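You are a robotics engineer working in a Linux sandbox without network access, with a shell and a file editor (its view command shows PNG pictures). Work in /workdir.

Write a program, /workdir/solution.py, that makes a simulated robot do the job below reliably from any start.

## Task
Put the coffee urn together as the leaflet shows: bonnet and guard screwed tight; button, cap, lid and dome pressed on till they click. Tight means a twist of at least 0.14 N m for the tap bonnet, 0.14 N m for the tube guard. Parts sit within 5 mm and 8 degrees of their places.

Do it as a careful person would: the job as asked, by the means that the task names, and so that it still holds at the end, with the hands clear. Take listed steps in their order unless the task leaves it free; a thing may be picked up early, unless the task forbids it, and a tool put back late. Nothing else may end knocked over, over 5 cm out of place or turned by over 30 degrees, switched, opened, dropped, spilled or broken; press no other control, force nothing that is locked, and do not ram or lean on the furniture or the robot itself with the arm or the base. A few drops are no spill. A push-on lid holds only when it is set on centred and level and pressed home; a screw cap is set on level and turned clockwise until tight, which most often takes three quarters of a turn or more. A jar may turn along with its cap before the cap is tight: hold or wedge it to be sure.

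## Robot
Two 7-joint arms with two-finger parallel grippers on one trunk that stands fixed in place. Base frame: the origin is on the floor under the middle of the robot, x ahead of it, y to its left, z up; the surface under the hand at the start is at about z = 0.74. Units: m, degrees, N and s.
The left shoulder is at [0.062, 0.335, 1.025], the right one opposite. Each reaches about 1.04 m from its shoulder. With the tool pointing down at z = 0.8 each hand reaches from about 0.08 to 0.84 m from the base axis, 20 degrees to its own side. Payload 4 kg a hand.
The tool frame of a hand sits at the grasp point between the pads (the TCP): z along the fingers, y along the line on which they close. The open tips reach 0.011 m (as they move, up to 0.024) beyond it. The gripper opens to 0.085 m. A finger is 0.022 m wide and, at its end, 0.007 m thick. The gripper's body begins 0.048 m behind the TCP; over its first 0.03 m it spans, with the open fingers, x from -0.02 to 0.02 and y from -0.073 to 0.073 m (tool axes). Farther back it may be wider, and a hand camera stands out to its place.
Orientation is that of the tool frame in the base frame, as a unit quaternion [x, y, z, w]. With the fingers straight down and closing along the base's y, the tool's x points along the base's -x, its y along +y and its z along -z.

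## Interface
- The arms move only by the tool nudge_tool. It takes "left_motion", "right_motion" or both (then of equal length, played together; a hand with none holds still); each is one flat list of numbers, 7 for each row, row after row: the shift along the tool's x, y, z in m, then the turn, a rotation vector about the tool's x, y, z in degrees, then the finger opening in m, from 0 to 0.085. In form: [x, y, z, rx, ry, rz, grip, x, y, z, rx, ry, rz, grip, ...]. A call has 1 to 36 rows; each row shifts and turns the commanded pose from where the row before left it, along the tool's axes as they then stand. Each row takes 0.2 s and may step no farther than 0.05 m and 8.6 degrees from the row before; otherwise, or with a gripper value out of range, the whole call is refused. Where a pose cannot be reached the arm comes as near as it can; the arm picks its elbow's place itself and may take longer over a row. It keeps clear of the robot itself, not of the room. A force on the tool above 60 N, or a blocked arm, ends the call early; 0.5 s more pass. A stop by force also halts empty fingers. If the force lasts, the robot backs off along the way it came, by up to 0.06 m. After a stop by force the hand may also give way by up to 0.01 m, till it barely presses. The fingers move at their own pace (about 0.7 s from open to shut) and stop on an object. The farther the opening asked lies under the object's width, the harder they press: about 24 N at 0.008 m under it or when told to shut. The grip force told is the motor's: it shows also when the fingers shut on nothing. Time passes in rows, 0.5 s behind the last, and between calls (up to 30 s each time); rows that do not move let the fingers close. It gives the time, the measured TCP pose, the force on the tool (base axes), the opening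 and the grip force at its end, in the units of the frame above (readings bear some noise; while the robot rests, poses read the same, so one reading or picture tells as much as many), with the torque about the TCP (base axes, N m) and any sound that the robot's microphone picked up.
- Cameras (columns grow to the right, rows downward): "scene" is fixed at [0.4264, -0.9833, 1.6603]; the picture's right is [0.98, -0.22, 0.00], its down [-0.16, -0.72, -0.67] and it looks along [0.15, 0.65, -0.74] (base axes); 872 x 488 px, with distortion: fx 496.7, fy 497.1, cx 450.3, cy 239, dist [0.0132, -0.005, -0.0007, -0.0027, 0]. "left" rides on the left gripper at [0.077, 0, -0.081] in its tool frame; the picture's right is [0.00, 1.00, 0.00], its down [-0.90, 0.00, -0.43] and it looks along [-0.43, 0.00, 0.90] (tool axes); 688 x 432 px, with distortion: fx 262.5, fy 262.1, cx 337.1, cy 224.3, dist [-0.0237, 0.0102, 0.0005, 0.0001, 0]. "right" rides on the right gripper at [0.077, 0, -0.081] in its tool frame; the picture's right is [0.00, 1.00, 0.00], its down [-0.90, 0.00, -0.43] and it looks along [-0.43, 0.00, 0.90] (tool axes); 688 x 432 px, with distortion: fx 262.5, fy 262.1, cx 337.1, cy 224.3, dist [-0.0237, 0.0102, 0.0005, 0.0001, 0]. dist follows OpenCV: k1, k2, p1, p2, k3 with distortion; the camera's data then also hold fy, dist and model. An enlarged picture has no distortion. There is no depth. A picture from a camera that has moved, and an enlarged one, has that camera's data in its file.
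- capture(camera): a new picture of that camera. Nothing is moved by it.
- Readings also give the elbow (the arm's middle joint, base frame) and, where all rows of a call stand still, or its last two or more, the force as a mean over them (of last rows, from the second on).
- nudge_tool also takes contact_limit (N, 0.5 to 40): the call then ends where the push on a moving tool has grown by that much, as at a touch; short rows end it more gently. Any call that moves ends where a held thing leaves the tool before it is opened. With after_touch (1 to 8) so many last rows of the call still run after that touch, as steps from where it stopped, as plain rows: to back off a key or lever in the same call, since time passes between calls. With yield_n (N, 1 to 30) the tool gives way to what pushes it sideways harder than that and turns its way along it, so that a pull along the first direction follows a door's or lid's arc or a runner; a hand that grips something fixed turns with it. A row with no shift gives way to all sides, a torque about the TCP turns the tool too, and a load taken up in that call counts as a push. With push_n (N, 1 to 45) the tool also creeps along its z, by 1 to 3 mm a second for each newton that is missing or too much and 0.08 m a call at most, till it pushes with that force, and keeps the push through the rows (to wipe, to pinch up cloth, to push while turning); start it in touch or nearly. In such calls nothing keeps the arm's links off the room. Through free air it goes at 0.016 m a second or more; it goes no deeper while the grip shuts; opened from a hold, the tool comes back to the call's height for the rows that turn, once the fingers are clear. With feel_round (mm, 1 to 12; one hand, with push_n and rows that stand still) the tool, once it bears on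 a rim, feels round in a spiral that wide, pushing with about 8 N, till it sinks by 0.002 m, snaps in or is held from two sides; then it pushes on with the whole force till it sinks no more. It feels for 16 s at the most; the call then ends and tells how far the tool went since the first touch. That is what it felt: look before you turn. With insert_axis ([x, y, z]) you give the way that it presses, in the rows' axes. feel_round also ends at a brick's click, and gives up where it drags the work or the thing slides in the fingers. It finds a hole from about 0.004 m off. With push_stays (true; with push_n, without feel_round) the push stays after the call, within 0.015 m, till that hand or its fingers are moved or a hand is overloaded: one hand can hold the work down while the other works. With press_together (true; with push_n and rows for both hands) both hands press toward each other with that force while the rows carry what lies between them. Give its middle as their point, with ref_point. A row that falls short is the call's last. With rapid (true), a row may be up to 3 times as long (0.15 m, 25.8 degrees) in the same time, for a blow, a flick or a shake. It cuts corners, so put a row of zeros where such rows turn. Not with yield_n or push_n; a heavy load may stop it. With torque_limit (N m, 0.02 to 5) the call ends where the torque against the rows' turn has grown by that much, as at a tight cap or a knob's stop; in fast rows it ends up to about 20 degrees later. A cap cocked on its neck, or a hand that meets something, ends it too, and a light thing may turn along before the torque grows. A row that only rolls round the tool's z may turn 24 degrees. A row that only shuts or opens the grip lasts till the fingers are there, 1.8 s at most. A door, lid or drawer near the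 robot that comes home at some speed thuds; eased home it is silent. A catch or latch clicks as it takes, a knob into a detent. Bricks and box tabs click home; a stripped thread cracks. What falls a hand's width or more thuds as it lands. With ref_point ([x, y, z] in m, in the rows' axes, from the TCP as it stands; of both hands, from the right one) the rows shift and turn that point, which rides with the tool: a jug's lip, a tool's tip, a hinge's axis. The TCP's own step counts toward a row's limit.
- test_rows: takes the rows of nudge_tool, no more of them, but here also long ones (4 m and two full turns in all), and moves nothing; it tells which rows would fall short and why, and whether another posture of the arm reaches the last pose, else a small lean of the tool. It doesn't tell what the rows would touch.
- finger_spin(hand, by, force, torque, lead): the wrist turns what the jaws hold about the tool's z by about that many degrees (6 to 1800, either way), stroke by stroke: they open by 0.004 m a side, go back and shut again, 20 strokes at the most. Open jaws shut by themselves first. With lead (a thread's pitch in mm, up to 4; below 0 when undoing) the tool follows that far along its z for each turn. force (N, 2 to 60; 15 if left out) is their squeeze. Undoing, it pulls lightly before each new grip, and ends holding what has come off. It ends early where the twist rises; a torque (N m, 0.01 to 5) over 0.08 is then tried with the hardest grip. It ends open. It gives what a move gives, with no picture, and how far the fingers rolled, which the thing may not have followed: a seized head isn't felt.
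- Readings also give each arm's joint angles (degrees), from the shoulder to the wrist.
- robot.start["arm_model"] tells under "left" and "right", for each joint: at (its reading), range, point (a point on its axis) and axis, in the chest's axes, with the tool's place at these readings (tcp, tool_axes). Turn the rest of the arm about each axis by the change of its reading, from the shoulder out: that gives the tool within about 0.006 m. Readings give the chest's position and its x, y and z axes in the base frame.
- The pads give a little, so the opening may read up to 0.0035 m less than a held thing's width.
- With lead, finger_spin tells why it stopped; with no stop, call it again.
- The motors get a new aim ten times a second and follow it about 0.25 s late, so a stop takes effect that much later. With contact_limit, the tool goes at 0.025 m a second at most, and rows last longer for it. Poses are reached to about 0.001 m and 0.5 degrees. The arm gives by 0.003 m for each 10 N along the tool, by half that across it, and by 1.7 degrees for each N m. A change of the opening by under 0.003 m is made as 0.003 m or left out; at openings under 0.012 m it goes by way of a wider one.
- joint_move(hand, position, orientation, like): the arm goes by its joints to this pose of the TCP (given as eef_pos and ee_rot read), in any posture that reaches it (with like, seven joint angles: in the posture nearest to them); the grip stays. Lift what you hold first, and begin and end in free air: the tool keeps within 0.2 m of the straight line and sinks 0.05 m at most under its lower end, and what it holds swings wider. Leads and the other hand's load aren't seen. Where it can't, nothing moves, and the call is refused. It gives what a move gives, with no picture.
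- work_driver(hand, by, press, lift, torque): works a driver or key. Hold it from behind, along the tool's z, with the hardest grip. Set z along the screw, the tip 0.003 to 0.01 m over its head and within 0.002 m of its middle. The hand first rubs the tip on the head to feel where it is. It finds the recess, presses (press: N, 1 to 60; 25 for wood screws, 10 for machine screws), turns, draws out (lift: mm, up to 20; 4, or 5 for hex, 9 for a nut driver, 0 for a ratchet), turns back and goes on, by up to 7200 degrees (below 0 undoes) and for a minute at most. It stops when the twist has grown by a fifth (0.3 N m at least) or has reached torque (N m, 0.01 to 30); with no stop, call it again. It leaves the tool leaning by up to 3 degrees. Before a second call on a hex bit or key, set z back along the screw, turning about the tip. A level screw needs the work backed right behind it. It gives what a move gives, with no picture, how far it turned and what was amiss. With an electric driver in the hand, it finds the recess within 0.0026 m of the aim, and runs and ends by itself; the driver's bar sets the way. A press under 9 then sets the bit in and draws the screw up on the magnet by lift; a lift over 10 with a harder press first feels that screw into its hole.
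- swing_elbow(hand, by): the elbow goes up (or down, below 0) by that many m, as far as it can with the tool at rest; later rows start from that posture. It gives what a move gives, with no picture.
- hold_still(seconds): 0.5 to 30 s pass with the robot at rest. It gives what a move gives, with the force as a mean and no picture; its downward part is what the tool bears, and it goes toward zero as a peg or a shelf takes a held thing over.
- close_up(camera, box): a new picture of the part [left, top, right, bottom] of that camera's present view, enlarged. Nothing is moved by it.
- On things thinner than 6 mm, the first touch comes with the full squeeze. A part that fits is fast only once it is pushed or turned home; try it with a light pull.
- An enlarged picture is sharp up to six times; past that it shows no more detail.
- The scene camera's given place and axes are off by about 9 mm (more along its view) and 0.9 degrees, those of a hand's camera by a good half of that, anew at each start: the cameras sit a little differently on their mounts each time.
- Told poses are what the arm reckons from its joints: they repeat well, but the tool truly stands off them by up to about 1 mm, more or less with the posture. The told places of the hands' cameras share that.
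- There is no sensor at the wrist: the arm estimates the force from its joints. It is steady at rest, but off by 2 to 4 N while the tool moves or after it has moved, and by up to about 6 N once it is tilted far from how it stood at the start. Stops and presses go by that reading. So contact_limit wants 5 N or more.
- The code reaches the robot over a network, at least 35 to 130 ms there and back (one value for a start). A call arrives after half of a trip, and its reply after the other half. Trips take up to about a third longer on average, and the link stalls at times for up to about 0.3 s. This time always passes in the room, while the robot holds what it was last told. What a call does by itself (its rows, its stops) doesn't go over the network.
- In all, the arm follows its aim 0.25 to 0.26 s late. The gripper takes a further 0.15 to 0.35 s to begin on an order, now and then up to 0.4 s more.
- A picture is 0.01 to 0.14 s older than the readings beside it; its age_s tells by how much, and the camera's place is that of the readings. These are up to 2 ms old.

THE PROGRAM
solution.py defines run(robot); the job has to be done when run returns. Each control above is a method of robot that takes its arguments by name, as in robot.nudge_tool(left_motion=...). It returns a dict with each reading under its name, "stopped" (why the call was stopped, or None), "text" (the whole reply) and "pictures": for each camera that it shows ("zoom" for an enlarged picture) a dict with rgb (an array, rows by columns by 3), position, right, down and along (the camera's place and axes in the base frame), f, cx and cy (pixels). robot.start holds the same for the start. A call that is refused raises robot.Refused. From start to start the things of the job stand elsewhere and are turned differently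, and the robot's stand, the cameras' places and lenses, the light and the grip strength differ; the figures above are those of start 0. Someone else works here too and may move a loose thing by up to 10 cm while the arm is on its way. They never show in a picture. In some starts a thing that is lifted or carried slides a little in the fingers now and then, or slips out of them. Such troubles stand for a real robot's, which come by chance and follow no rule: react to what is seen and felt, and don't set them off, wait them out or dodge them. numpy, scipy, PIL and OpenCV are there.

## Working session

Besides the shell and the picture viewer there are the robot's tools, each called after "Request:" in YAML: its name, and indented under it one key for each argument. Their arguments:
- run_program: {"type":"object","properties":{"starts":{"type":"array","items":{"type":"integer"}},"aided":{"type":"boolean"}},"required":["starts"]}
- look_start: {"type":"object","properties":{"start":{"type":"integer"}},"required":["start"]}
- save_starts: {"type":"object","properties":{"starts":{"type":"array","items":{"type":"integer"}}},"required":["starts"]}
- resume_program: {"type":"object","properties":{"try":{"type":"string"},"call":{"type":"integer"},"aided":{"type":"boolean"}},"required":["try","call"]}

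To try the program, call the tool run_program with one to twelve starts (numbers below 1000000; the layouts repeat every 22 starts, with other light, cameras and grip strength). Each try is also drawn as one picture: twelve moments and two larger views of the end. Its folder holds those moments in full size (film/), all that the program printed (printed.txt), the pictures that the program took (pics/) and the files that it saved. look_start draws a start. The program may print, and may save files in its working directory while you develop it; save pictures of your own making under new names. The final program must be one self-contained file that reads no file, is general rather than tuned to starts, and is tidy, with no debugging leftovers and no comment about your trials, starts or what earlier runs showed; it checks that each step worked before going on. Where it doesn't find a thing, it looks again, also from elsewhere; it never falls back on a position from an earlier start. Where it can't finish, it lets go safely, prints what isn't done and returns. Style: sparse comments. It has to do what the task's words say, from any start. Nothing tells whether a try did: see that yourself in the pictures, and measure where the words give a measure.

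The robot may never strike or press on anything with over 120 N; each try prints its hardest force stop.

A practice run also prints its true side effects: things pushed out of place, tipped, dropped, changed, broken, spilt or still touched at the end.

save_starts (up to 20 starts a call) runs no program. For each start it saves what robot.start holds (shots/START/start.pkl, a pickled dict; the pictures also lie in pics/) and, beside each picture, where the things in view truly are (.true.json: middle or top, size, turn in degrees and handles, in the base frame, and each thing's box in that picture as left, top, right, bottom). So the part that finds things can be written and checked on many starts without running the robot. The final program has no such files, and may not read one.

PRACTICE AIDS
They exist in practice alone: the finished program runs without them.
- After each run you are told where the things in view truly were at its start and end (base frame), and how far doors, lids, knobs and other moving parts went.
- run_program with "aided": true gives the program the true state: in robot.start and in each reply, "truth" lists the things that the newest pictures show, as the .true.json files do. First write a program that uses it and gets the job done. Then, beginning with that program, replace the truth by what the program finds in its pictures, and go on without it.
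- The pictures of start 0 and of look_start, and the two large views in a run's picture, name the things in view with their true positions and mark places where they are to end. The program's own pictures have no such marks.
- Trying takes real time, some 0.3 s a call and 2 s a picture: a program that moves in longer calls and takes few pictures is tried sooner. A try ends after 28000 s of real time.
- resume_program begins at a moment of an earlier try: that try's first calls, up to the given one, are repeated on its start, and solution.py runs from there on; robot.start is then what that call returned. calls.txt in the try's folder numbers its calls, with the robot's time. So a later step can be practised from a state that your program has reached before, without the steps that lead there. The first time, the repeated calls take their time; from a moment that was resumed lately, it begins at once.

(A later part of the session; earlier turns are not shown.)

```bash
cd /workdir && cat src/d_arm.py src/e_plan.py
```

```text
# ---------------------------------------------------------------- the arms

class Arm:
    """One arm with its camera. pose is measured and aim is commanded; load is a held part in the tool frame."""

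    def __init__(self, robot, side):
        self.robot, self.side, self.sign = robot, side, 1 if side == 'left' else -1
        self.shoulder = np.array([0.062, 0.335 * self.sign, 1.025])
        self.park = np.array([0.43, 0.375 * self.sign - 0.045, 1.12, 0, 0])
        self.mount, self.calibrated = np.zeros(6), False
        self.opening, self.part, self.load, self.clicked = 0.085, None, None, False
        self.read(robot.start)
        self.aim, self.aim_axes = self.pose, self.axes
        self.lens = self.lens_of(robot.capture(camera=side)['pictures'][side])
        self.lens.update(position=(self.lens['position'] - self.position) @ self.axes,
                         axes=self.axes.T @ self.lens['axes'])

    def call(self, control, **arguments):
        reply = getattr(self.robot, control)(**arguments)
        self.read(reply)
        self.clicked |= re.search(r'heard:.*(snap|click)', reply['text']) is not None
        return reply

    def read(self, reply):
        self.position, self.force, self.torque, self.elbow, self.width, joints = (
            np.array(reply[f'{self.side}_{name}'])
            for name in ('eef_pos', 'wrist_force', 'torque', 'elbow', 'gripper_width', 'joint angles'))
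        self.axes = Rotation.from_quat(reply[f'{self.side}_ee_rot']).as_matrix()
        wound = bearing(self.position - self.shoulder) - self.sign * joints[6]
        yaw = wound + wrap(bearing(self.axes[:, 1]) + 90 - wound)
        self.pose = np.r_[self.position, yaw, np.degrees(np.arctan2(self.axes[2, 0], -self.axes[2, 2]))]

    def high_elbow(self, wrists):
        span, along = norm(wrists - self.shoulder)[..., None], unit(wrists - self.shoulder)
        out = np.minimum((span ** 2 + UPPER_ARM ** 2 - FOREARM ** 2) / (2 * span), UPPER_ARM)
        return self.shoulder + along * out + unit(UP - along * along[..., 2:]) * np.sqrt(UPPER_ARM ** 2 - out ** 2)

    def strain(self, poses):
        """How near each pose is to the arm's limits: up to 0 is easy, 1 is at the limit."""
        _, side, along = np.moveaxis(frames(poses), -1, 0)
        wrists = poses[..., :3] - along * WRIST
        forearm, azimuth = unit(wrists - self.high_elbow(wrists)), bearing(wrists - self.shoulder)
        hinge = unit(np.cross(along, forearm))
        bend = np.degrees(np.arccos((forearm * along).sum(-1)))
        twist = np.degrees(np.arctan2((np.cross(side, hinge) * along).sum(-1), (side * hinge).sum(-1)))
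        twist = poses[..., 3] - azimuth + wrap(twist - poses[..., 3] + azimuth)
        span, out = norm(wrists - self.shoulder), norm((wrists - self.shoulder)[..., :2])
        return np.maximum.reduce([(span - 0.66) / 0.058, (0.37 - out) / 0.1, (bend - 95) / 13, (45 - bend) / 25,
                                  (np.abs(twist) - 110) / 40, (np.abs(azimuth) - 60) / 30])

    def follow(self, poses, **options):
        """Moves the aim through the poses; tells whether nothing stopped it."""
        for first in range(0, len(poses), 36):
            path = np.vstack([self.aim, poses[first:first + 36]])
            axes = np.concatenate([[self.aim_axes], frames(path[1:])])
            shifts = np.einsum('ni,nij->nj', np.diff(path[:, :3], axis=0), axes[:-1])
            turns = Rotation.from_matrix(axes[:-1].transpose(0, 2, 1) @ axes[1:]).as_rotvec(degrees=True)
            rows = np.c_[shifts, turns, np.full(len(shifts), self.opening)].ravel().tolist()
            stopped = self.call('nudge_tool', **{f'{self.side}_motion': rows}, **options)['stopped']
            if stopped:
                path = np.vstack([np.linspace(a, b, 20) for a, b in zip(path, path[1:])])
                path = path[[norm((path - self.pose) * [1, 1, 1, 0.003, 0.003]).argmin()]]
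            self.aim, self.aim_axes = path[-1], frames(path[-1])
            if stopped:
                return False
        return True

    def go(self, pose, step=0.02, **options):
        return self.follow(between(self.aim, pose, step, 7), **options)

    def reaim(self):
        """In free air the tool stands at its aim, so a gap between them is an error of bookkeeping."""
        if norm(self.aim[:3] - self.position) > 2 * MM or np.abs(self.aim_axes - self.axes).max() > 0.012:
            self.aim, self.aim_axes = self.pose, self.axes

    def settle(self, pose, within=0.4 * MM):
        """Goes exactly to a pose close by. The arm ignores tiny steps, so each trim comes with a hop."""
        point = self.load.base if self.load else UP * FINGERTIP
        if norm(pose - self.aim) > 1e-6:
            self.follow(np.vstack([between(self.aim, shifted(pose, UP * GAP), 0.012, 7), pose]))
        for _ in range(4):
            miss = pose[:3] + frames(pose) @ point - self.position - self.axes @ point
            if norm(miss * [1, 1, 0.4]) < within:
                return
            self.aim = shifted(self.aim, -miss * (0.6 if norm(miss) < 1.2 * MM else 1))
            self.follow(np.vstack([between(self.aim, shifted(pose, UP * GAP), 0.012, 7), pose]))
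        if norm(miss) > 2 * MM:
            raise Setback(f'the {self.side} hand falls short of its place')

    def rise(self, by, step=0.012, **options):
        return self.go(shifted(self.aim, UP * by), step, **options)

    def sink(self, by, step=0.002, force=6):
        """Feels its way down; tells whether it got there untouched."""
        return by <= 0 or self.rise(-by, step, contact_limit=force)

    def grip(self, opening):
        self.opening = float(np.clip(opening, 0, 0.085))
        self.call('nudge_tool', **{f'{self.side}_motion': [0] * 6 + [self.opening]})

    def lift_elbow(self):
        if self.high_elbow(self.position - self.axes[:, 2] * WRIST)[2] - self.elbow[2] > 0.015:
            with suppress(self.robot.Refused):
                self.call('swing_elbow', hand=self.side, by=0.1)

    @property
    def holding(self):
        return self.width > self.opening + 2 * MM

    def hold(self, thing):
        self.load = Thing(thing.shape, (thing.base - self.position) @ self.axes, thing.axis @ self.axes)

    def carried(self, pose=None):
        position, axes = (self.position, self.axes) if pose is None else (pose[:3], frames(pose))
        return Thing(self.load.shape, position + axes @ self.load.base, axes @ self.load.axis)

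    def placing(self, base, yaws, stance=0):
        """The poses that bring the load's base there, leaning by stance toward the hand's yaw."""
        pitch = np.degrees(np.arctan2(self.load.axis[0], -self.load.axis[2]))
        poses = grid([0], [0], [0], np.atleast_1d(yaws), [wrap(pitch - stance)])
        poses[:, :3] = base - frames(poses) @ self.load.base
        return poses

    @staticmethod
    def lens_of(picture):
        axes = Rotation.from_matrix(np.array([picture[k] for k in ('right', 'down', 'along')]).T).as_matrix()
        return dict(position=np.array(picture['position']), axes=axes, size=picture['rgb'].shape[1::-1],
                    f=picture['f'], cx=picture['cx'], cy=picture['cy'])

    def prospect(self, pose):
        axes = frames(pose)
        lens = dict(self.lens, position=pose[:3] + axes @ self.lens['position'], axes=axes @ self.lens['axes'])
        return View(self, lens, pose[:3], axes, self.width)

    def photograph(self, things=(), margin=0.012):
        """A picture, enlarged to the things if there are any."""
        middle = half = size = np.array(self.lens['size']) / 2
        if things:
            view = self.prospect(self.pose)
            spots = view.project(np.vstack([thing.hull() for thing in things]))
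            need = np.ptp(spots, axis=0) / 2 + margin / view.scale(things[0].centre)
            half = size * np.clip((need / size).max(), 1 / 6, 1)
            middle = np.clip((spots.min(0) + spots.max(0)) / 2, half, 2 * size - half)
        box = np.clip(np.r_[middle - half, middle + half], 0, np.tile(2 * size, 2))
        picture = self.robot.close_up(camera=self.side, box=box.tolist())['pictures']['zoom']
        return View(self, self.lens_of(picture), self.position, self.axes, self.width, picture['rgb'])


# ---------------------------------------------------------------- planning

class Bench:
    """What is known of the table and the things on it, and the moves that this leaves open."""

    def __init__(self, robot):
        self.arms, self.parts = [Arm(robot, 'left'), Arm(robot, 'right')], parts_list()
        self.area = np.array([0.3, 1.0, -0.7, 0.48])
        self.foot = self.yaw = self.leaflet = self.holder = None
        self.random = np.random.default_rng(1)

    def site(self, name, height=TABLE):
        return np.r_[(self.foot + heading(self.yaw) * SITES[name])[:2], height]

    def set_urn(self, foot, yaw):
        self.foot, self.yaw = np.r_[foot[:2], TABLE], yaw
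        ahead = heading(yaw)
        self.mounts = {name: Thing(shape, self.site(name))
                       for name, shape in (('well', BODY), ('socket', SOCKET), ('tap', TAP))}
        self.trim = [Thing(PIPE, self.foot + ahead * 0.07 + UP * 0.087, ahead),
                     *(Thing(HANDLE, self.foot + heading(yaw + side) * 0.08) for side in (-90, 90))]
        for part in self.parts:
            if part.fitted:
                part.base, part.axis = self.site(part.site, part.base[2]), UP

    def stack(self, site):
        return [self.mounts[site]] + [part for part in self.parts if part.fitted and part.site == site]

    def solids(self, *without):
        things = [*self.mounts.values(), *self.trim] if self.foot is not None else []
        things += [self.holder] * (self.holder is not None) + [part for part in self.parts if part.base is not None]
        return [thing for thing in things if not any(thing is other for other in without)]

    def inset(self, points):
        """How far inside the table's edges each point lies."""
        x, y = points[..., 0], points[..., 1]
        return np.minimum.reduce([x - self.area[0], self.area[1] - x, y - self.area[2], self.area[3] - y])

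    def clearance(self, arm, poses, opening, load=None, without=None):
        """For each pose, the gap that the hand and its load keep to everything else."""
        own = hand_points(round(float(opening), 3))
        margin = np.interp(-own[:, 2], [0, 0.06, 0.17], [0, 0.005, 0.015])
        if load:
            skin = load.base + load.shape.surface(200)[0] @ axes_along(load.axis).T
            own, margin = np.vstack([own, skin]), np.r_[margin, np.zeros(len(skin))]
        points = (np.float32(poses[:, None, :3]) + np.float32(own) @ np.float32(frames(poses)).mT).reshape(-1, 3)
        x, y, z = points.T.copy()
        gaps = np.minimum.reduce([0.6 * (z - TABLE), self.area[1] - x, self.area[3] - y])
        other = self.arms[arm is self.arms[0]]
        for thing in filter(None, [*self.solids(without), self.leaflet,
                                   Thing(PARKED_HAND, other.park[:3] - UP * 0.03)]):
            (cx, cy, cz), reach = thing.centre.tolist(), float(thing.extent) + 0.04
            near = np.flatnonzero((np.abs(x - cx) < reach) & (np.abs(y - cy) < reach) & (z < cz + reach))
            gaps[near] = np.minimum(gaps[near], thing.distance(points[near]))
        return np.minimum((gaps.reshape(len(poses), len(own)) - margin).min(1), 0.04)

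    def headroom(self, arm, poses):
        """The clearance in transit, which also keeps a load over the table and off the open urn."""
        gaps = self.clearance(arm, poses, max(arm.opening, arm.width), arm.load)
        if arm.load:
            centres = poses[:, :3] + frames(poses) @ arm.load.centre
            gaps = np.minimum(gaps, self.inset(centres) + 0.02)
            if arm.part.site != 'well':
                gaps = np.minimum(gaps, norm((centres - self.foot)[:, :2]) - 0.07)
        return gaps

    def route(self, arm, goal):
        """Waypoints to the goal: the shortest free way through a random map of poses."""
        ends = np.array([arm.pose, goal])
        room, strain = self.headroom(arm, ends), max(1, arm.strain(ends).max() + 0.1)

        def free(poses):
            away = norm(poses[:, None, :3] - ends[:, :3])
            need = np.minimum((room - 0.0015 - 0.2 * np.abs(room) + 0.2 * np.maximum(away - 0.02, 0)).min(1), 0.023)
            return (arm.strain(poses) < strain) & (self.headroom(arm, poses) > need)

        if free(between(*ends, 0.012, 5)).all():
            return [goal]
        for count in (200, 600):
            nodes = ends[0] + self.random.uniform(0, 1, (count, 1)) * (ends[1] - ends[0])
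            nodes += self.random.normal(0, 1, nodes.shape) * [0.09, 0.09, 0, 30, 12] * (count / 200) ** 0.4
            nodes[:, 2] = self.random.uniform(TABLE + 0.1, TABLE + 0.42, count)
            nodes = np.vstack([*(shifted(ends, UP * h) for h in (0.03, 0.06, 0.1, 0.16, 0.24)), nodes])
            nodes = np.vstack([ends, nodes[(np.abs(nodes[:, 4]) < 60) & free(nodes)]])
            apart = nodes[:, None] - nodes
            lengths, checked = np.hypot(norm(apart[..., :3]), norm(apart[..., 3:]) / 250) + 0.02, set()
            for _ in range(count * 2):
                total, before = dijkstra(lengths, indices=1, return_predecessors=True)
                if np.isinf(total[0]):
                    break
                path = [0]
                while path[-1] != 1:
                    path.append(before[path[-1]])
                for a, b in set(zip(path, path[1:])) - checked:
                    if not free(between(nodes[a], nodes[b], 0.012, 5)).all():
                        lengths[a, b] = lengths[b, a] = 0
                        break
                    checked.add((a, b))
                else:
                    return nodes[path[1:]]
        raise Setback(f'the {arm.side} hand finds no free way')

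    def descents(self, arm, poses, rise, opening, without=None):
        """The cost of coming down on each pose from this far above; infinite where that fails."""
        rise = np.broadcast_to(rise, len(poses))[:, None] * [0, 0, 1, 0, 0]
        strain = np.maximum(arm.strain(poses), arm.strain(poses + rise))
        gaps = np.where((strain < 1) & (poses[:, 4] > -52) & (poses[:, 4] < 64), 0.04, 0)
        for share in (0, 0.3, 0.65, 1):
            ok = gaps > 1.2 * MM
            gaps[ok] = np.minimum(gaps[ok], self.clearance(arm, (poses + rise * share)[ok], opening, without=without))
        twist = poses[:, 3] - bearing(poses[:, :3] - arm.shoulder)
        cost = (np.where(poses[:, 4] > 0, poses[:, 4] / 35, poses[:, 4] / 25) ** 2 + (twist / 170) ** 2
                + 1.5 * np.maximum(strain, 0) ** 2 + 2 * np.exp(-gaps / 0.004)
                + (np.maximum(-arm.sign * poses[:, 1] - 0.05, 0) / 0.12) ** 2)
        return np.where(gaps > 1.2 * MM, cost, np.inf)

    def grasps(self, arm, part, thing, rise=None):
        """For each pitch of the part in the hand, the best (cost, pose) to grip it in the thing's place."""
        azimuth, lying = bearing(thing.centre - arm.shoulder), 45 < thing.lean < 135
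        twists = wrap(bearing(thing.axis) + np.array([0, 180]) - azimuth) if lying else np.arange(-150, 151, 15)
        tilts = np.arange(-50, 61, 10)
        poses = grid([0], [0], [0], azimuth + twists, tilts)
        pitches = wrap(poses[:, 4] + 90 * np.round(stance(thing, poses[:, 3]) / 90))
        poses = part.gripping(thing, poses)
        rise = self.hover_height(thing, poses) if rise is None else rise
        costs = self.descents(arm, poses, rise, part.width + 0.012, part) + 3 * (np.abs(pitches) > 90)
        order = np.argsort(-costs)
        return {int(pitches[i]): (costs[i], poses[i]) for i in order if np.isfinite(costs[i])}

    @staticmethod
    def hover_height(thing, poses):
        tips = poses[..., 2] - FINGERTIP * np.cos(np.radians(poses[..., 4]))
        return np.maximum(thing.hull()[:, 2].max() + 0.025 - tips, 0.04)

    def spots(self, part, count=5):
        """Free places on the table that are handy for the arms."""
        cells = grid(np.arange(*self.area[:2], 0.02), np.arange(*self.area[2:], 0.02), [TABLE + 0.01])
        room = self.inset(cells) - 0.02
        for thing in self.solids(part):
            room = np.minimum(room, norm((cells - thing.centre)[:, :2]) - thing.shape.radius
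                              - (thing.lean > 45) * thing.shape.height / 2)
        room = np.minimum(room, self.leaflet.distance(cells)) - max(part.shape.radius, part.shape.height / 3)
        spans = np.array([norm((cells - arm.shoulder)[:, :2]) for arm in self.arms])
        merit = np.minimum(room, 0.06) * 4 - np.abs(spans - 0.48).min(0) - 0.2 * spans.max(0)
        merit[room < 0.015] = -np.inf
        found = []
        while len(found) < count and np.isfinite(merit.max()):
            found.append(cells[merit.argmax()] - UP * 0.01)
            merit[norm(cells - found[-1]) < 0.1] = -np.inf
        return found

    def plan(self, part):
        """The first carry of the cheapest way to the urn: arm, grip pose, the place to set down and its pose."""
        places = [part, Thing(part.shape, self.site(part.site, part.release))]
        rises = [None, part.clear + 0.015 - part.release]
        options = []
        for relay in (False, True):
            for spot in self.spots(part) if relay else ():
                poses = [(0, 0)] * part.stands + [(yaw, part.lying) for yaw in range(0, 360, 45) if part.lean > 45]
                places += [resting(part.shape, spot, yaw, lean) for yaw, lean in poses]
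            options += [{(arm, pitch): option for arm in self.arms
                         for pitch, option in self.grasps(arm, part, place, (rises + [None])[min(i, 2)]).items()}
                        for i, place in enumerate(places) if i >= len(options)]
            costs, carries = np.zeros((len(places),) * 2), {}
            for (i, here), (j, there) in product(enumerate(options), repeat=2):
                common = [key for key in here if key in there]
                if common and i != j:
                    key = carries[i, j] = min(common, key=lambda k: here[k][0] + there[k][0])
                    costs[i, j] = 2 + here[key][0] + there[key][0] * (2.5 if j == 1 else 1)
            total, before = dijkstra(costs.T, indices=1, return_predecessors=True)
            if total[0] < (np.inf if relay else 6):
                stop, key = before[0], carries[0, before[0]]
                return key[0], options[0][key][1], places[stop] if stop > 1 else None, options[stop][key][1]
        raise Setback(f'no hand can bring the {part.name} to the urn')

    def stroke(self, part):
        """The arm, and the widest clockwise sweep of poses, for screwing a part."""
        best = 0, None, None
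        for arm, tilt in product(self.arms, range(0, 50, 5)):
            yaws = bearing(part.base - arm.shoulder) + np.arange(142.5, -143, -7.5)
            poses = part.gripping(part, grid([0], [0], [0], yaws, [tilt]))
            poses = shifted(poses, UP * (part.seat + 3 * MM - part.base[2]))
            costs = self.descents(arm, poses, 0.03, part.width + 0.012, part)
            for run in np.split(np.arange(len(poses)), np.flatnonzero(np.isinf(costs))):
                run = run[np.isfinite(costs[run])]
                if len(run) > 26:
                    run = run[np.convolve(costs[run], np.ones(26), 'valid').argmin():][:26]
                merit = len(run) / (1 + costs[run].mean()) if len(run) > 4 else 0
                if merit > best[0]:
                    best = merit, arm, poses[run]
        if not best[0]:
            raise Setback(f'no hand has room to turn the {part.name}')
        return best[1:]

    def viewpoint(self, arm, things, poses, costs):
        """Of the poses, the free one that shows most of the things for its cost."""
        free = (arm.strain(poses) < 1) & (self.headroom(arm, poses) > 0.006)
        best, others = (-np.inf, None), self.solids(*things)
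        for index in np.flatnonzero(free)[np.argsort(costs[free])][:40]:
            if 1 - costs[index] > best[0]:
                load = [arm.carried(poses[index])] if arm.load else []
                share = arm.prospect(poses[index]).outline(things, others + load, 3)[2]
                best = max(best, (share - costs[index], poses[index]), key=lambda option: option[0])
        if best[1] is None:
            raise Setback(f'the {arm.side} hand finds no place to look from')
        return best[1]
```

```bash
cd /workdir && cat src/f_job.py; cat w/debug.py; cat w/build.py
```

```text
# ---------------------------------------------------------------- the job

LOOKOUTS = {'left': [(0.50, 0.08, 1.06, -90, 0), (0.62, 0.02, 1.08, -30, 28), (0.66, 0.25, 1.08, -10, 28),
                     (0.50, 0.25, 1.06, 90, 0)],
            'right': [(0.50, -0.55, 1.06, -90, 0), (0.66, -0.50, 1.08, 0, 28), (0.66, -0.20, 1.08, 15, 28),
                      (0.50, -0.28, 1.06, 90, 0)]}
SLIDE = np.eye(6)[:2]
SPIN = np.eye(6)[5:]
THREAD_PITCH = 1.5 * MM


class Job(Bench):

    # ------------------------------------------------------------ moving

    def drive(self, arm, goal):
        for waypoint in self.route(arm, goal):
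            arm.reaim()
            arrived = arm.go(waypoint, 0.025 if arm.load else 0.04)
            self.check_grip(arm)
            if not arrived or norm(waypoint[:3] - arm.position) > 0.012:
                raise Setback(f'the {arm.side} hand was held up on its way')
        arm.lift_elbow()
        arm.reaim()

    def travel(self, arm, goal):
        other = self.arms[arm is self.arms[0]]
        if norm(other.position - other.park[:3]) > 0.02:
            self.drive(other, other.park)
        self.drive(arm, goal)

    def go_look(self, arm, things, pose):
        """Brings the camera, from near this pose, to where it sees the things."""
        back, side, up = grid([0, 0.015, 0.03, 0.05, 0.08], [0, -0.03, 0.03], [0, 0.02, 0.05]).T
        shifts = np.outer(side, heading(pose[3] + 90)) - np.outer(back, heading(pose[3])) + np.outer(up, UP)
        poses = pose + np.c_[shifts, np.zeros((len(shifts), 2))]
        self.travel(arm, self.viewpoint(arm, things, poses, 4 * norm(shifts) + 2 * np.abs(side)))

    def check_grip(self, arm):
        if arm.load and not arm.holding:
            part, arm.part.last_seen, arm.load = arm.part, arm.carried().centre, None
            part.fallen = True
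            raise Setback(f'the {part.name} slipped out of the fingers')

    # ------------------------------------------------------------ finding

    def look_round(self):
        views = [arm.photograph() for arm in self.arms]
        for arm in self.arms:
            for pose in LOOKOUTS[arm.side]:
                with suppress(Setback):
                    self.travel(arm, np.array(pose))
                    views.append(arm.photograph())
        return views

    def spot_urn(self, views):
        foot, score = find_urn(views, self.area)
        if score < 0.08:
            raise Setback('the urn is not to be seen')
        self.set_urn(foot, tap_bearing(views, foot))

    def spot(self, part, views, leans, area, slack):
        """Takes the part to be where the views show it best, if they do."""
        part.base = None
        lift = 0.005 * (not part.stands and leans == [0])
        guesses = scan(views, part.shape, leans, area, slack, [*self.solids(), self.leaflet], lift)
        if guesses and guesses[0][0] > 0.035:
            part.base, part.axis = guesses[0][1].base, guesses[0][1].axis
        return part.base is not None

    def mask(self, views):
        for view, thing in product(views, self.solids()):
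            if thing.shape.radius > 0.05:
                view.cover(thing.hull())
            view.cover(self.leaflet.hull())

    def survey(self):
        views = self.look_round()
        self.area = find_table(views)
        self.spot_urn(views)
        self.leaflet = find_leaflet(views, self.area)[1]
        parts = {part.name: part for part in self.parts}
        for names, slack in ((('spreader', 'lid', 'basket', 'button', 'dome', 'cap'), 0.007),
                             (('sleeve', 'bonnet', 'sight tube', 'stem', 'guard', 'plunger'), 0.0015)):
            self.mask(views)
            for part in map(parts.get, names):
                self.spot(part, views, [part.lying if part.name == 'guard' else 0], self.area, slack)
            calibrate(self.arms, views, [part for part in self.parts if part.base is not None and part.lean < 45])
        if parts['sight tube'].base is not None:
            self.holder = Thing(HOLDER, np.r_[parts['sight tube'].base[:2], TABLE])

    def search(self, part):
        """Looks for a part round where it was last seen, and then all over the table."""
        leans = [0, 180, part.lying][:2 + (part.lying is not None)] if part.fallen else [0]
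        leans = [part.lying] if part.name == 'guard' and not part.fallen else leans
        if part.last_seen is not None:
            arm = min(self.arms, key=lambda arm: norm(part.last_seen - arm.shoulder))
            views, azimuth = [], bearing(part.last_seen - arm.shoulder)
            for twist in (-70, 0, 70):
                poses = grid([0], [0], [0], azimuth + twist + np.array([0, -20, 20]), [10, 25, 40])
                axes = frames(poses)
                poses[:, :3] = part.last_seen - axes @ (arm.lens['position'] + 0.36 * unit(np.array([-0.2, 0, 1])))
                poses[:, 2] += TABLE - part.last_seen[2]
                with suppress(Setback):
                    target = Thing(HOLDER, np.r_[part.last_seen[:2], TABLE])
                    self.travel(arm, self.viewpoint(arm, [target], poses, np.abs(poses[:, 4] - 20) / 100))
                    views.append(arm.photograph())
            self.mask(views)
            area = np.repeat(part.last_seen[:2], 2) + np.array([-0.16, 0.16] * 2)
            if views and self.spot(part, views, leans, area, 0.0015):
                return
        views = self.look_round()
        self.mask(views)
        if not self.spot(part, views, leans, self.area, 0.0015):
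            raise Setback(f'the {part.name} is not to be seen')

    def locate(self, arm, part):
        """Measures the place of a loose part from close by."""
        view, guesses = arm.photograph([part], 0.025), [part]
        if part.lean > 45 or part.fallen:
            flipped = resting(part.shape, np.r_[part.centre[:2], TABLE], bearing(-part.axis),
                              part.lean if 45 < part.lean < 135 else 180 - part.lean)
            guesses.append(flipped)
        freedom = np.r_[SLIDE * 0.005, SPIN * 0.15]
        (thing,), quality = max((fit(view, [guess], freedom, self.solids(part), 0.014) for guess in guesses),
                                key=lambda result: result[1])
        if quality < 0.3:
            part.base, part.last_seen = None, part.centre
            raise Setback(f'the {part.name} is not where it was')
        part.base, part.axis = thing.base, thing.axis

    def sight(self, arm, site):
        """Measures where a site of the urn is."""
        stack, load = self.stack(site), [arm.carried()] if arm.load else []
        view = arm.photograph(stack, 0.015)
        moved, quality = fit(view, stack, SLIDE * 0.004, self.solids(*stack) + load, 0.012)
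        if quality < 0.25:
            raise Setback('the urn is not where it was')
        place = moved[0].base
        yaw = self.yaw + wrap(bearing(place - self.foot) - self.yaw) if SITES[site] else self.yaw
        self.set_urn(place - heading(yaw) * SITES[site], yaw)

    def measure_load(self, arm, slide=1.5 * MM, pitch=0.04):
        x, y, z = arm.axes.T
        freedom = [np.r_[x * slide, 0, 0, 0], np.r_[y * 0.4 * MM, 0, 0, 0], np.r_[z * slide / 2, 0, 0, 0],
                   np.r_[0, 0, 0, y * pitch]]
        held = arm.carried()
        view = arm.photograph([held], 0.008)
        (held,), quality = fit(view, [held], freedom, self.solids(), 0.004, arm.position + z * (FINGERTIP - 0.008))
        if quality < 0.25:
            raise Setback(f'the {arm.part.name} has shifted in the fingers')
        arm.hold(held)

    # ------------------------------------------------------------ handling

    def pick(self, part):
        """Takes the part up; returns the arm, and the place and pose where it is to go next."""
        for _ in range(4):
            arm, pose, place, aim = self.plan(part)
            arm.opening, before = part.width + 0.012, part.copy()
            self.go_look(arm, [part], shifted(pose, UP * self.hover_height(part, pose)))
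            self.locate(arm, part)
            if norm(part.base - before.base) < 0.008 and part.axis @ before.axis > 0.97:
                pose[3] += wrap(bearing(part.axis) - bearing(before.axis)) * (45 < part.lean < 135)
                pose = part.gripping(part, pose)
                height = self.hover_height(part, pose)
                if np.isfinite(self.descents(arm, pose[None], height, arm.opening, part)[0]):
                    break
        else:
            raise Setback(f'no grip on the {part.name} is free')
        self.travel(arm, shifted(pose, UP * height))
        arm.settle(shifted(pose, UP * height), 0.6 * MM)
        if not arm.sink(height, 0.005):
            arm.rise(pose[2] + height - arm.position[2])
            raise Setback(f'the fingers met something above the {part.name}')
        arm.settle(pose, 0.8 * MM)
        arm.grip(part.width - 0.009)
        if not arm.holding or abs(arm.width - part.width) > 0.005:
            arm.grip(part.width + 0.016)
            arm.rise(height)
            raise Setback(f'the fingers missed the {part.name}')
        arm.hold(part)
        arm.load.base[1] = arm.load.axis[1] = 0
        arm.part, part.base, part.fallen = part, None, False
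        arm.rise(height)
        self.check_grip(arm)
        return arm, place, aim

    def let_go(self, arm):
        part, held = arm.part, arm.carried()
        arm.grip(part.width + 0.010)
        arm.load = None
        tips = arm.position[2] - FINGERTIP
        arm.rise(max(self.hover_height(held, arm.pose), part.fitted * (part.clear + 0.02 - tips)))

    def set_down(self, arm, place, aim):
        """Puts the load on the table."""
        part, lean = arm.part, stance(place, aim[3])
        self.travel(arm, shifted(arm.placing(place.base, aim[3], lean)[0], UP * 0.035))
        with suppress(Setback):
            self.measure_load(arm)
        arm.settle(shifted(arm.placing(place.base, aim[3], lean)[0], UP * 0.03), MM)
        arm.sink(0.024, 0.005)
        arm.sink(0.015, 0.0015)
        arm.rise(1.2 * MM)
        self.check_grip(arm)
        part.base, part.axis = np.r_[arm.carried().base[:2], place.base[2]], place.axis
        self.let_go(arm)

    def approach(self, arm, part, yaws):
        """The best pose, among these yaws, for the load to hang over its site."""
        poses, rise = arm.placing(self.site(part.site, part.release), yaws), part.clear + 0.015 - part.release
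        costs = self.descents(arm, poses, rise, part.width + 0.010) + np.abs(yaws - yaws[len(yaws) // 2]) / 400
        if np.isinf(costs.min()):
            raise Setback(f'the hand has no room to fit the {part.name}')
        return shifted(poses[costs.argmin()], UP * rise)

    def insert(self, arm, part, yaw):
        """Lowers the load into its fitting, feeling round for the way in where it meets a rim."""
        around = np.arange(-90, 91, 7.5)
        for radius in (0.7 * MM, 1.3 * MM, 2 * MM):
            over = self.approach(arm, part, yaw + around)
            self.go_look(arm, self.stack(part.site), over)
            self.measure_load(arm)
            self.sight(arm, part.site)
            over = self.approach(arm, part, over[3] + around)
            self.travel(arm, over)
            yaw, height = over[3], part.clear + GAP
            offsets = [np.zeros(3)] * 2 + list(heading(yaw + np.array([0, 180, 60, 240, 120, 300])) * radius)
            while offsets:
                arm.settle(arm.placing(self.site(part.site, height) + offsets[0], yaw)[0])
                early = height > part.meet + 2 * GAP
                goal = part.meet + GAP if early else part.release - GAP * (part.release == part.seat)
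                free = arm.sink(height - goal, 0.004 if early else 0.0015)
                self.check_grip(arm)
                height = arm.carried().base[2]
                if height < part.entered:
                    return
                if not free:
                    offsets.pop(0)
                    height += GAP
                    arm.rise(GAP)
            arm.rise(over[2] - arm.position[2], 0.005)
        raise Setback(f'the {part.name} does not go in')

    def press(self, arm, part):
        while not arm.clicked:
            if arm.force[2] > 42 or arm.carried().base[2] < part.seat - 0.005:
                arm.rise(part.clear + 0.015 - arm.carried().base[2], 0.005)
                raise Setback(f'the {part.name} does not click')
            arm.rise(-1.2 * MM)

    def tighten(self, part):
        arm, sweep = self.stroke(part)
        arm.opening, before, height = part.width + 0.012, part.base, 0.03
        self.go_look(arm, self.stack(part.site), shifted(sweep[0], UP * (height + 0.01)))
        self.sight(arm, part.site)
        sweep = shifted(sweep, part.base - before)
        self.travel(arm, shifted(sweep[0], UP * height))
        arm.settle(shifted(sweep[0], UP * height))
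        tight = arm.sink(height, 0.005) and self.screw(arm, part, sweep)
        arm.grip(part.width + 0.010)
        arm.rise(sweep[0, 2] + height - arm.position[2])
        if not tight:
            raise Setback(f'the {part.name} does not come tight')
        part.base[2] = part.seat

    @staticmethod
    def screw(arm, part, sweep):
        """Turns stroke by stroke until a firm twist meets a torque that goes when the fingers open."""
        helix, angles, turned = sweep.copy(), sweep[0, 3] - sweep[:, 3], 0
        helix[:, 2] -= THREAD_PITCH * angles / 360 + 0.7 * MM * np.minimum(angles / 15, 1)
        arm.settle(sweep[0], 0.6 * MM)
        while turned < 7 * 360:
            arm.grip(part.width - 0.009)
            if not arm.holding:
                break
            before = arm.aim[3]
            if not arm.follow(helix[:-1][helix[:-1, 3] < before - 0.1], torque_limit=0.22):
                arm.go(np.array([np.interp(sweep[0, 3] - arm.aim[3] + 7, angles, column) for column in helix.T]))
            turned, twist = turned + before - arm.aim[3], arm.torque[2]
            arm.grip(part.width + 0.010)
            if twist - arm.torque[2] > 0.22:
                return True
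            if arm.aim[3] < helix[-3, 3]:
                arm.follow(sweep[sweep[:, 3] > arm.aim[3] + 0.1][::-1])
                arm.settle(sweep[0], 1.2 * MM)
        return False

    def inspect(self, arm, part):
        stack = self.stack(part.site)
        self.go_look(arm, [part], arm.pose)
        view = arm.photograph([part], 0.015)
        (seen,), quality = fit(view, [part], np.eye(6)[:3] * 0.002, self.solids(part), 0.003)

    def install(self, part):
        for _ in range(10):
            arm = None
            try:
                if not part.fitted:
                    if part.base is None:
                        self.search(part)
                    arm, place, aim = self.pick(part)
                    if place:
                        self.set_down(arm, place, aim)
                        continue
                    arm.clicked = False
                    self.insert(arm, part, aim[3])
                    if part.finish == 'press':
                        self.press(arm, part)
                    part.base, part.axis, part.fitted = self.site(part.site, part.seat), UP, True
                    if part.finish == 'screw':
                        part.base[2] = arm.carried().base[2]
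                    self.let_go(arm)
                    self.inspect(arm, part)
                if part.finish == 'screw':
                    self.tighten(part)
                return
            except Setback as setback:
                print(f'Trying again: {setback}.')
                if arm and arm.load:
                    raise
        raise Setback(f'the {part.name} could not be fitted')


def run(robot):
    job = Job(robot)
    try:
        job.survey()
        for part in job.parts:
            job.install(part)
        print('The urn is together.')
    except Setback as setback:
        print(f'Not done: {setback}.')
    for arm in job.arms:
        with suppress(Setback):
            job.drive(arm, arm.park)


# ================================================================ practice hooks
import pickle as _pk, time as _time, os as _os, traceback as _tb, resource as _res, json as _json
np.set_printoptions(precision=1, suppress=True, linewidth=200)
_NAMES={'plunger':'tap plunger','bonnet':'tap bonnet','button':'tap button','sight tube':'sight tube','guard':'tube guard','cap':'guard cap','stem':'pump stem','sleeve':'spacer sleeve','basket':'coffee basket','spreader':'spreader plate','lid':'urn lid','dome':'lid dome'}
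_S=dict(n=0,truth={},job=None,clock=0,pic=0,part=None,ctx='')
_logf=open('log.txt','w',buffering=1)
def _log(*a): print('%d t%.0f'%(_S['n'],_S['clock']),*a,file=_logf)
_print=print
def print(*a,**k):
    _print(*a,**k)
    if 'file' not in k: _log('PRINT',*a)
def _mm(v): return (np.array(v)-[0,0,TABLE])*1000
_call=Arm.call
class _Robot:
    def __init__(s,robot): s.robot,s.start,s.Refused=robot,robot.start,robot.Refused
    def __getattr__(s,name):
        def f(**kw):
            _S['n']+=1
            try: r=getattr(s.robot,name)(**kw)
            except s.Refused as e: _log('REFUSED',name,str(e)[:200]); raise
            _S['clock']=r.get('clock',_S['clock'])
            for t in r.get('truth') or []:
                o=_S['truth'].get(t['name']); _S['truth'][t['name']]=t
                if o and (norm(np.array(o['centre'])-t['centre'])>0.004 or abs(o['tilt']-t['tilt'])>3) and not(_S['part'] and _NAMES[_S['part'].name]==t['name'] and _S['part'].base is None): _log('   TRUTH moved',t['name'],_mm(o['centre']),o['yaw'],o['tilt'],'->',_mm(t['centre']),t['yaw'],t['tilt'])
            return r
        return f
def _c(self,control,**kw):
    r=_call(self,control,**kw)
    notes=[l for l in r['text'].split('\n') if l.strip() and not l.startswith(('left_','right_','chest','clock')) and 'joints allow' not in l and control not in('capture','close_up') and 'truth' not in l[:8]]
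    m=kw.get(self.side+'_motion'); o={k:v for k,v in kw.items() if not k.endswith('_motion') and k not in('box','camera','hand')}
    if control not in('capture','close_up'):
        _log('    .',self.side[0],control[:5].replace('nudge',''),len(m)//7 if m else '',''.join(k[0]+str(v) for k,v in o.items()),_mm(self.position),self.pose[3:],'F',self.force,'Tz%.2f'%self.torque[2],'w%.1f'%(self.width*1000),('b%.1f'%((self.carried().base[2]-TABLE)*1000) if self.load else ''),('aim%s'%((self.position-self.aim[:3])*1000) if 0 else ''),' | '.join(notes)[:260])
    return r
Arm.call=_c
def _true(name):
    t=_S['truth'].get(_NAMES[name]); return t
def _err(thing,name):
    t=_true(name)
    return 'no truth' if not t else 'err %s tilt %.1f/%s'%((thing.centre-t['centre'])*1000,thing.lean,t['tilt'])
def _uerr(job):
    u=_S['truth'].get('urn body')
    if not u: return ''
    c=np.array(u['centre'])-0.053*heading(u['yaw']-90.); return 'urn err %s %.1f'%((job.foot-c)[:2]*1000,wrap(job.yaw-u['yaw']+90))
_fit=fit
_os.makedirs('fits',exist_ok=True)
def fit(view,things,freedom,others=(),reach=0.0,pivot=None,*a,**k):
    out=_fit(view,things,freedom,others,reach,pivot,*a,**k); _S['pic']+=1
    name='fits/%03d_%s_%s'%(_S['pic'],_S['part'].name.split()[-1] if _S['part'] else '',_S['ctx'])
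    _log('  fit',name,'q%.2f'%out[1],'shift',(out[0][0].centre-things[0].centre)*1000,'turn %.1f'%np.degrees(np.arccos(np.clip(out[0][0].axis@things[0].axis,-1,1))))
    im=cv2.cvtColor(view.rgb,4).copy()
    for q in view.project(view.outline(out[0],others,7)[0]): cv2.circle(im,tuple(np.int32(np.clip(q,-999,9999)*16)),16,(255,0,255),-1,16,4)
    cv2.putText(im,name[5:]+' %.2f'%out[1],(4,22),0,0.8,(0,255,255),2); cv2.imwrite(name+'.jpg',im)
    key=lambda t:(t.shape.profile,t.shape.colour,t.base,t.axis)
    _pk.dump(dict(png=cv2.imencode('.png',view.rgb)[1],told=view.told,f=view.f,middle=view.middle,mount=view.arm.mount,p=view.arm.position,R=view.arm.axes,w=view.arm.width,things=[key(t) for t in things],others=[key(t) for t in others],freedom=freedom,reach=reach,pivot=pivot,out=[key(t) for t in out[0]],q=out[1],truth=dict(_S['truth'])),open(name+'.pkl','wb'))
    return out
def _wrap(name,after=None):
    f=getattr(Job,name)
    def g(self,*a,**k):
        _S['job']=self; old=_S['ctx']; _S['ctx']=name
        if name=='install': _S['part']=a[0]
        _log('>',name,*[getattr(x,'name',getattr(x,'side',x if isinstance(x,str) else '')) for x in a]); t0=_time.process_time()
        try:
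            r=f(self,*a,**k)
            if after: _log('<',name,after(self,r,*a),'cpu%.1f'%(_time.process_time()-t0))
            return r
        finally: _S['ctx']=old
    setattr(Job,name,g)
def _state(j):
    d=dict(area=j.area,foot=j.foot,yaw=j.yaw,leaflet=(j.leaflet.foot,bearing(j.leaflet.axes[:,0])),holder=j.holder and j.holder.base,mounts=[a.mount for a in j.arms],parts=[(p.base,p.axis,p.fitted,p.fallen,p.last_seen) for p in j.parts])
    _pk.dump(d,open('state_%d.pkl'%_S['n'],'wb')); return 'STATE %d'%_S['n']
def _sv(j,r): return _state(j)+' '+_uerr(j)+' area %s '%(j.area*1000)+' '.join('%s:%s'%(p.name[:4],'-' if p.base is None or not _true(p.name) else '%.0f'%(1000*norm(p.centre-_true(p.name)['centre']))) for p in j.parts)+' mounts %s'%[np.r_[a.mount[:3]*1000,np.degrees(a.mount[3:])] for a in j.arms]
_wrap('survey',_sv); _wrap('install',lambda j,r,p:_state(j))
_wrap('locate',lambda j,r,arm,p:_err(p,p.name)); _wrap('sight',lambda j,r,*a:_uerr(j)); _wrap('measure_load',lambda j,r,arm,*a:_err(arm.carried(),arm.part.name))
_wrap('plan',lambda j,r,p:'%s %s %s %s'%(r[0].side,r[1][3:],r[2] and _mm(r[2].base),r[3][3:]))
_wrap('search',lambda j,r,p:_err(p,p.name)); _wrap('inspect',lambda j,r,arm,p:_err(p,p.name))
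for _n in('insert','press','tighten','set_down','let_go','pick'): _wrap(_n)
_run=run
def run(robot):
    if RESUME:
        def survey(j):
            d=_pk.load(open(RESUME,'rb')); j.area=d['area']; j.leaflet=Leaflet(*d['leaflet']); j.holder=None if d['holder'] is None else Thing(HOLDER,d['holder'])
            for a,m in zip(j.arms,d['mounts']): a.mount,a.calibrated,a.opening=m,True,min(0.085,float(a.width))
            for p,s in zip(j.parts,d['parts']): p.base,p.axis,p.fitted,p.fallen,p.last_seen=s
            j.set_urn(d['foot'],d['yaw']); done=[p for p in j.parts if p.fitted]; inst=j.install
            j.install=lambda p: None if any(p is q for q in done) else inst(p)
        Job.survey=survey
    try: _run(_Robot(robot))
    except BaseException: _log(_tb.format_exc()); raise
    finally: _print('calls %d, robot time %.0f, cpu %.0f, mem %.0f MB'%(_S['n'],_S['clock'],_time.process_time(),_res.getrusage(0).ru_maxrss/1024))
"""build.py [final] | [resume state file]"""
import sys,glob
s=''.join(open(f).read() for f in sorted(glob.glob('/workdir/src/*.py')))
if sys.argv[1:]!=['final']: s+='\nRESUME=%r\n'%(sys.argv[1] if sys.argv[1:] else None)+open('/workdir/w/debug.py').read()
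compile(s,'solution.py','exec'); open('/workdir/solution.py','w').write(s); print(len(s.split('\n')),'lines')
```

```bash
cd /workdir && ls runs/ && cat w/lg.sh && ls runs/015_start4/fits | tail -30 && w/lg.sh 015_start4 351 420 all | cut -c1-220 | head -90
```

```text
002_start0
003_start0
004_start4
005_start4
006_start4
007_start4
008_start4
009_start4
010_start4
011_start0
011_start1
011_start13
011_start14
011_start17
011_start19
011_start5
011_start9
012_start4
013_start4
014_start4
015_start0
015_start4
015_start9
#!/bin/bash
# lg.sh run from to [all]: log between call numbers
awk -v a=$2 -v b=$3 '$1+0>=a && $1+0<=b' /workdir/runs/$1/log.txt | ( [ "$4" ] && cat || grep -v '    \. \| > \(plan\|pick\|locate\|sight\|measure\|inspect\|let_go\)' ) | sed 's/  */ /g; s/\[ /[/g; s/ \]/]/g; s/fits\///; s/ cpu0\.[0-9]//; s/stopped in row \([0-9]*\) ([a-z]* hand): the force on the tool changed.*/TOUCH\1/; s/stopped in row \([0-9]*\) ([a-z]* hand): the torque grew.*/TORQUE\1/' | cut -c1-${W:-170}
033_guard_locate.jpg
033_guard_locate.pkl
034_guard_locate.jpg
034_guard_locate.pkl
035_guard_measure_load.jpg
035_guard_measure_load.pkl
036_guard_locate.jpg
036_guard_locate.pkl
037_guard_measure_load.jpg
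037_guard_measure_load.pkl
038_guard_sight.jpg
038_guard_sight.pkl
039_guard_inspect.jpg
039_guard_inspect.pkl
040_guard_sight.jpg
040_guard_sight.pkl
041_cap_locate.jpg
041_cap_locate.pkl
042_cap_measure_load.jpg
042_cap_measure_load.pkl
043_cap_sight.jpg
043_cap_sight.pkl
044_cap_inspect.jpg
044_cap_inspect.pkl
045_stem_locate.jpg
045_stem_locate.pkl
046_stem_measure_load.jpg
046_stem_measure_load.pkl
047_stem_sight.jpg
047_stem_sight.pkl
351 t658 fit 044_cap_inspect q0.85 shift [0.6 0.6 1.9] turn 0.0
351 t658 < inspect err [-0.6 -1.9 -0.5] tilt 0.0/0
351 t658 < install STATE 351 cpu1.2
351 t658 > install stem
351 t658 > pick stem
351 t658 > plan stem
351 t658 < plan right [-19.6 10.] None [26.6 10.]
352 t660 . r 3 [472.1 -120.8 245.] [15.1 5.] F [1.5 -1.3 0.2] Tz-0.06 w20.1 
353 t661 . r 6 [565. -242. 176.5] [-19.8 9.6] F [1.3 -0.9 1.6] Tz-0.04 w20.1 
353 t661 > locate right stem
354 t661 fit 045_stem_locate q0.68 shift [-1.5 -0.5 0.] turn 0.0
354 t661 < locate err [-1.2 -1.3 0.] tilt 0.0/0
355 t662 . r 1 [563.3 -242.4 176.2] [-19.7 9.8] F [1.9 -1.6 0.2] Tz-0.05 w20.1 
356 t664 . r 2 [562.4 -242.8 175.7] [-19.7 9.7] F [1.3 -1.1 0.8] Tz-0.01 w20.1 
357 t666 . r 9 c6 [563.1 -242.8 132.8] [-19.7 9.7] F [1.4 -2.6 1.9] Tz0.04 w20.1 
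358 t667 . r 1 [563. -242.7 132.7] [-19.7 10.2] F [1.8 -2.3 0.8] Tz0.01 w7.9 
359 t669 . r 4 [562.8 -242.9 176.2] [-19.7 9.8] F [1.4 -0.7 0.1] Tz-0.14 w7.9 b43.5 
359 t669 > insert right stem 
360 t671 . r 9 [628. -205.6 383.3] [1.3 11.6] F [0.7 -1.8 0.6] Tz-0.07 w7.9 b250.7 
361 t673 . r 7 [630. -50.9 351.8] [26.8 10.2] F [1.2 -2.1 1.2] Tz0.07 w7.9 b219.1 
361 t673 > measure_load right
362 t673 fit 046_stem_measure_load q0.66 shift [-0.2 0. 0.3] turn 0.5
362 t673 < measure_load err [-1.4 -1.4 -0.6] tilt 0.4/0
362 t673 > sight right well
363 t673 fit 047_stem_sight q0.34 shift [-0.3 -1.3 0.] turn 0.0
363 t673 < sight urn err [0.1 -1.3] 0.5
364 t675 . r 1 [630.7 -51.6 352.] [26.7 10.2] F [1. -1.6 0.5] Tz0.04 w7.9 b219.6 
365 t676 . r 2 [630.5 -51.4 340.4] [26.7 10.2] F [0.9 -1.4 1.1] Tz0.08 w7.9 b208.0 
366 t677 . r 2 [628.9 -51.7 339.9] [26.8 9.9] F [2.1 -1.3 0.8] Tz0.02 w7.9 b207.5 
367 t678 . r 2 [630.5 -51.5 339.8] [26.8 9.9] F [2.3 -1.1 1.8] Tz-0.01 w7.9 b207.4 
368 t679 . r 2 [628.5 -50.7 340.3] [26.8 9.9] F [1.4 -1.2 0.1] Tz0.06 w7.9 b207.9 
369 t680 . r 2 [629.6 -50.3 340.6] [26.8 9.9] F [2.1 -1. 0.7] Tz-0.06 w7.9 b208.2 
370 t687 . r 35 c6 [629.2 -51.2 202.] [26.7 9.9] F [-0.8 -1.9 0.4] Tz-0.01 w7.9 b69.6 
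371 t688 . r 2 [629.2 -51. 200.7] [26.8 9.9] F [0.2 -0.9 0.2] Tz0.00 w7.9 b68.3 
372 t689 . r 2 [629.9 -50.8 201.8] [26.7 9.9] F [1.1 -1.4 0.5] Tz0.07 w7.9 b69.4 
373 t691 . r 12 c6 [629.7 -50.9 200.5] [26.8 9.9] F [0.9 -1.8 0.9] Tz0.06 w7.9 b68.1 TOUCH6
374 t692 . r 1 [630. -50.7 203.7] [26.8 9.9] F [0.9 -3.2 0.] Tz0.05 w7.9 b71.3 
375 t693 . r 2 [630.1 -50.6 203.3] [26.8 9.9] F [1.8 -2.1 0.8] Tz0.06 w7.9 b70.9 
376 t694 . r 2 [629.9 -51.2 203.7] [26.7 10.] F [0.6 -0.4 1.3] Tz0.08 w7.9 b71.3 
377 t695 . r 2 [629.5 -51.5 203.4] [26.7 10.1] F [1.7 -0.7 1.2] Tz0.13 w7.9 b71.0 
378 t697 . r 13 c6 [629.6 -51.2 200.6] [26.7 10.] F [0.1 -0.6 1.7] Tz0.07 w7.9 b68.2 TOUCH6
379 t698 . r 1 [629.6 -51.5 203.7] [26.7 10.1] F [1.4 -0.2 0.2] Tz0.08 w7.9 b71.3 
380 t700 . r 2 [630. -51.6 203.3] [26.7 9.9] F [2.8 0.6 0.] Tz0.01 w7.9 b70.9 
381 t700 . r 2 [630.3 -51.5 203.4] [26.7 9.9] F [2.1 -0.8 1.3] Tz0.00 w7.9 b71.0 
382 t702 . r 2 [630.3 -51.3 204.1] [26.7 9.9] F [2.6 -1.4 0.1] Tz0.04 w7.9 b71.7 
383 t702 . r 2 [630.5 -51.4 203.] [26.7 9.8] F [1.4 -1.4 0.2] Tz-0.01 w7.9 b70.6 
384 t704 . r 2 [630.4 -51.3 203.5] [26.7 9.9] F [2.3 -1.2 0.1] Tz0.16 w7.9 b71.1 
385 t705 . r 13 c6 [630.9 -50.8 200.7] [26.7 10.] F [1.9 0.5 1.6] Tz0.02 w7.9 b68.3 TOUCH6
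386 t706 . r 1 [630.8 -50.9 203.7] [26.8 9.9] F [1.9 -0.5 1.3] Tz-0.05 w7.9 b71.3 
387 t707 . r 2 [630. -51.5 203.2] [26.7 10.1] F [1.1 1.5 2.] Tz-0.05 w7.9 b70.8 
388 t708 . r 2 [629. -52. 205.7] [26.7 10.2] F [2. 1.5 2.7] Tz-0.08 w7.9 b73.3 
389 t709 . r 2 [628.3 -52.4 202.4] [26.7 10.1] F [2.3 1.2 1.6] Tz-0.01 w7.9 b70.0 
390 t710 . r 2 [628.8 -52.2 202.9] [26.7 10.] F [2. -0.6 1.1] Tz-0.05 w7.9 b70.5 
391 t711 . r 2 [629.1 -52. 203.8] [26.7 10.] F [1.2 1.3 0.1] Tz-0.10 w7.9 b71.4 
392 t713 . r 13 c6 [629.4 -51.5 200.6] [26.8 10.] F [1.1 0. 0.5] Tz-0.07 w7.9 b68.2 TOUCH7
393 t714 . r 1 [629. -52. 203.3] [26.7 10.1] F [1.7 1.1 -1.1] Tz-0.15 w7.9 b70.9 
394 t715 . r 2 [629.8 -51.1 202.7] [26.8 9.9] F [2.2 -0.3 1.5] Tz-0.06 w7.9 b70.3 
395 t716 . r 2 [629. -49.4 204.6] [26.8 9.9] F [0.9 -1.3 0.7] Tz-0.07 w7.9 b72.2 
396 t717 . r 2 [629.9 -50.3 202.6] [26.8 9.9] F [1.5 -0.8 1.5] Tz-0.10 w7.9 b70.2 
397 t718 . r 2 [629.8 -50.4 203.5] [26.8 9.9] F [0.9 -1.6 1.3] Tz-0.09 w7.9 b71.1 
398 t720 . r 13 c6 [630. -50. 200.6] [26.8 10.] F [1.2 -2.2 2.2] Tz-0.06 w7.9 b68.2 TOUCH7
399 t721 . r 1 [629.8 -50.8 203.5] [26.8 10.] F [1. -0.7 1.5] Tz-0.21 w7.9 b71.1 
400 t722 . r 2 [630.1 -51.6 203.4] [26.7 10.] F [2. 0.4 2.] Tz-0.12 w7.9 b71.0 
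401 t723 . r 2 [629.7 -52. 203.2] [26.7 10.] F [2. 1.4 -0.2] Tz-0.06 w7.9 b70.8 
402 t725 . r 13 c6 [629.5 -51.9 200.5] [26.7 10.] F [1.3 0.7 0.4] Tz-0.06 w7.9 b68.1 TOUCH7
403 t726 . r 1 [630. -52.1 203.5] [26.7 9.9] F [2.4 0.6 1.1] Tz-0.03 w7.9 b71.1 
404 t727 . r 2 [629.2 -51.7 203.9] [26.8 10.] F [1. 1.4 0.4] Tz-0.04 w7.9 b71.5 
405 t728 . r 2 [629.5 -50.5 202.8] [26.8 9.9] F [1.9 -1.4 0.9] Tz0.00 w7.9 b70.4 
406 t729 . r 2 [628.5 -50.7 203.5] [26.8 9.9] F [1.2 -1.6 1.3] Tz-0.02 w7.9 b71.1 
407 t730 . r 2 [629.2 -51.1 203.5] [26.8 9.9] F [1.2 -1.6 1.2] Tz-0.04 w7.9 b71.1 
408 t731 . r 2 [629. -50. 202.8] [26.8 9.9] F [2.1 -0.5 0.8] Tz0.05 w7.9 b70.4 
409 t733 . r 13 c6 [629.3 -50. 200.7] [26.8 10.] F [2.7 -0.8 0.9] Tz0.05 w7.6 b68.3 TOUCH7
410 t734 . r 1 [629.1 -50.2 203.7] [26.8 9.9] F [1.6 -0.7 1.2] Tz0.00 w7.6 b71.3 
411 t734 . r 2 [630.3 -50.6 203.2] [26.7 9.8] F [0.8 -0.6 1.1] Tz0.10 w7.6 b70.8 
412 t736 . r 2 [630.3 -51.5 203.] [26.7 9.8] F [1.4 -0.4 1.1] Tz0.09 w7.6 b70.6 
413 t736 . r 2 [630.3 -51.8 205.6] [26.7 9.9] F [0.8 1.1 2.1] Tz-0.03 w7.6 b73.2 
414 t738 . r 2 [630.8 -52. 201.7] [26.7 9.7] F [0.8 -0.7 1.6] Tz0.05 w7.6 b69.3 
415 t738 . r 2 [630.4 -51.8 204.4] [26.7 9.8] F [1.5 1.8 0.4] Tz-0.05 w7.6 b72.0 
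415 t738 PRINT Trying again: the right hand falls short of its place.
415 t738 PRINT Not done: the right hand falls short of its place.
416 t739 . l 1 [431.2 329.5 380.5] [-0.2 -0.] F [0.6 1.6 0.] Tz0.03 w32.3 
417 t742 . r 7 [631.2 -51.8 364.2] [26.8 9.9] F [2.7 -0.7 -0.5] Tz-0.11 w7.6 b231.8 
418 t746 . r 17 [430.9 -419.6 381.5] [0. -0.2] F [1.6 -0.7 -0.7] Tz-0.08 w7.6 b251.1 
```

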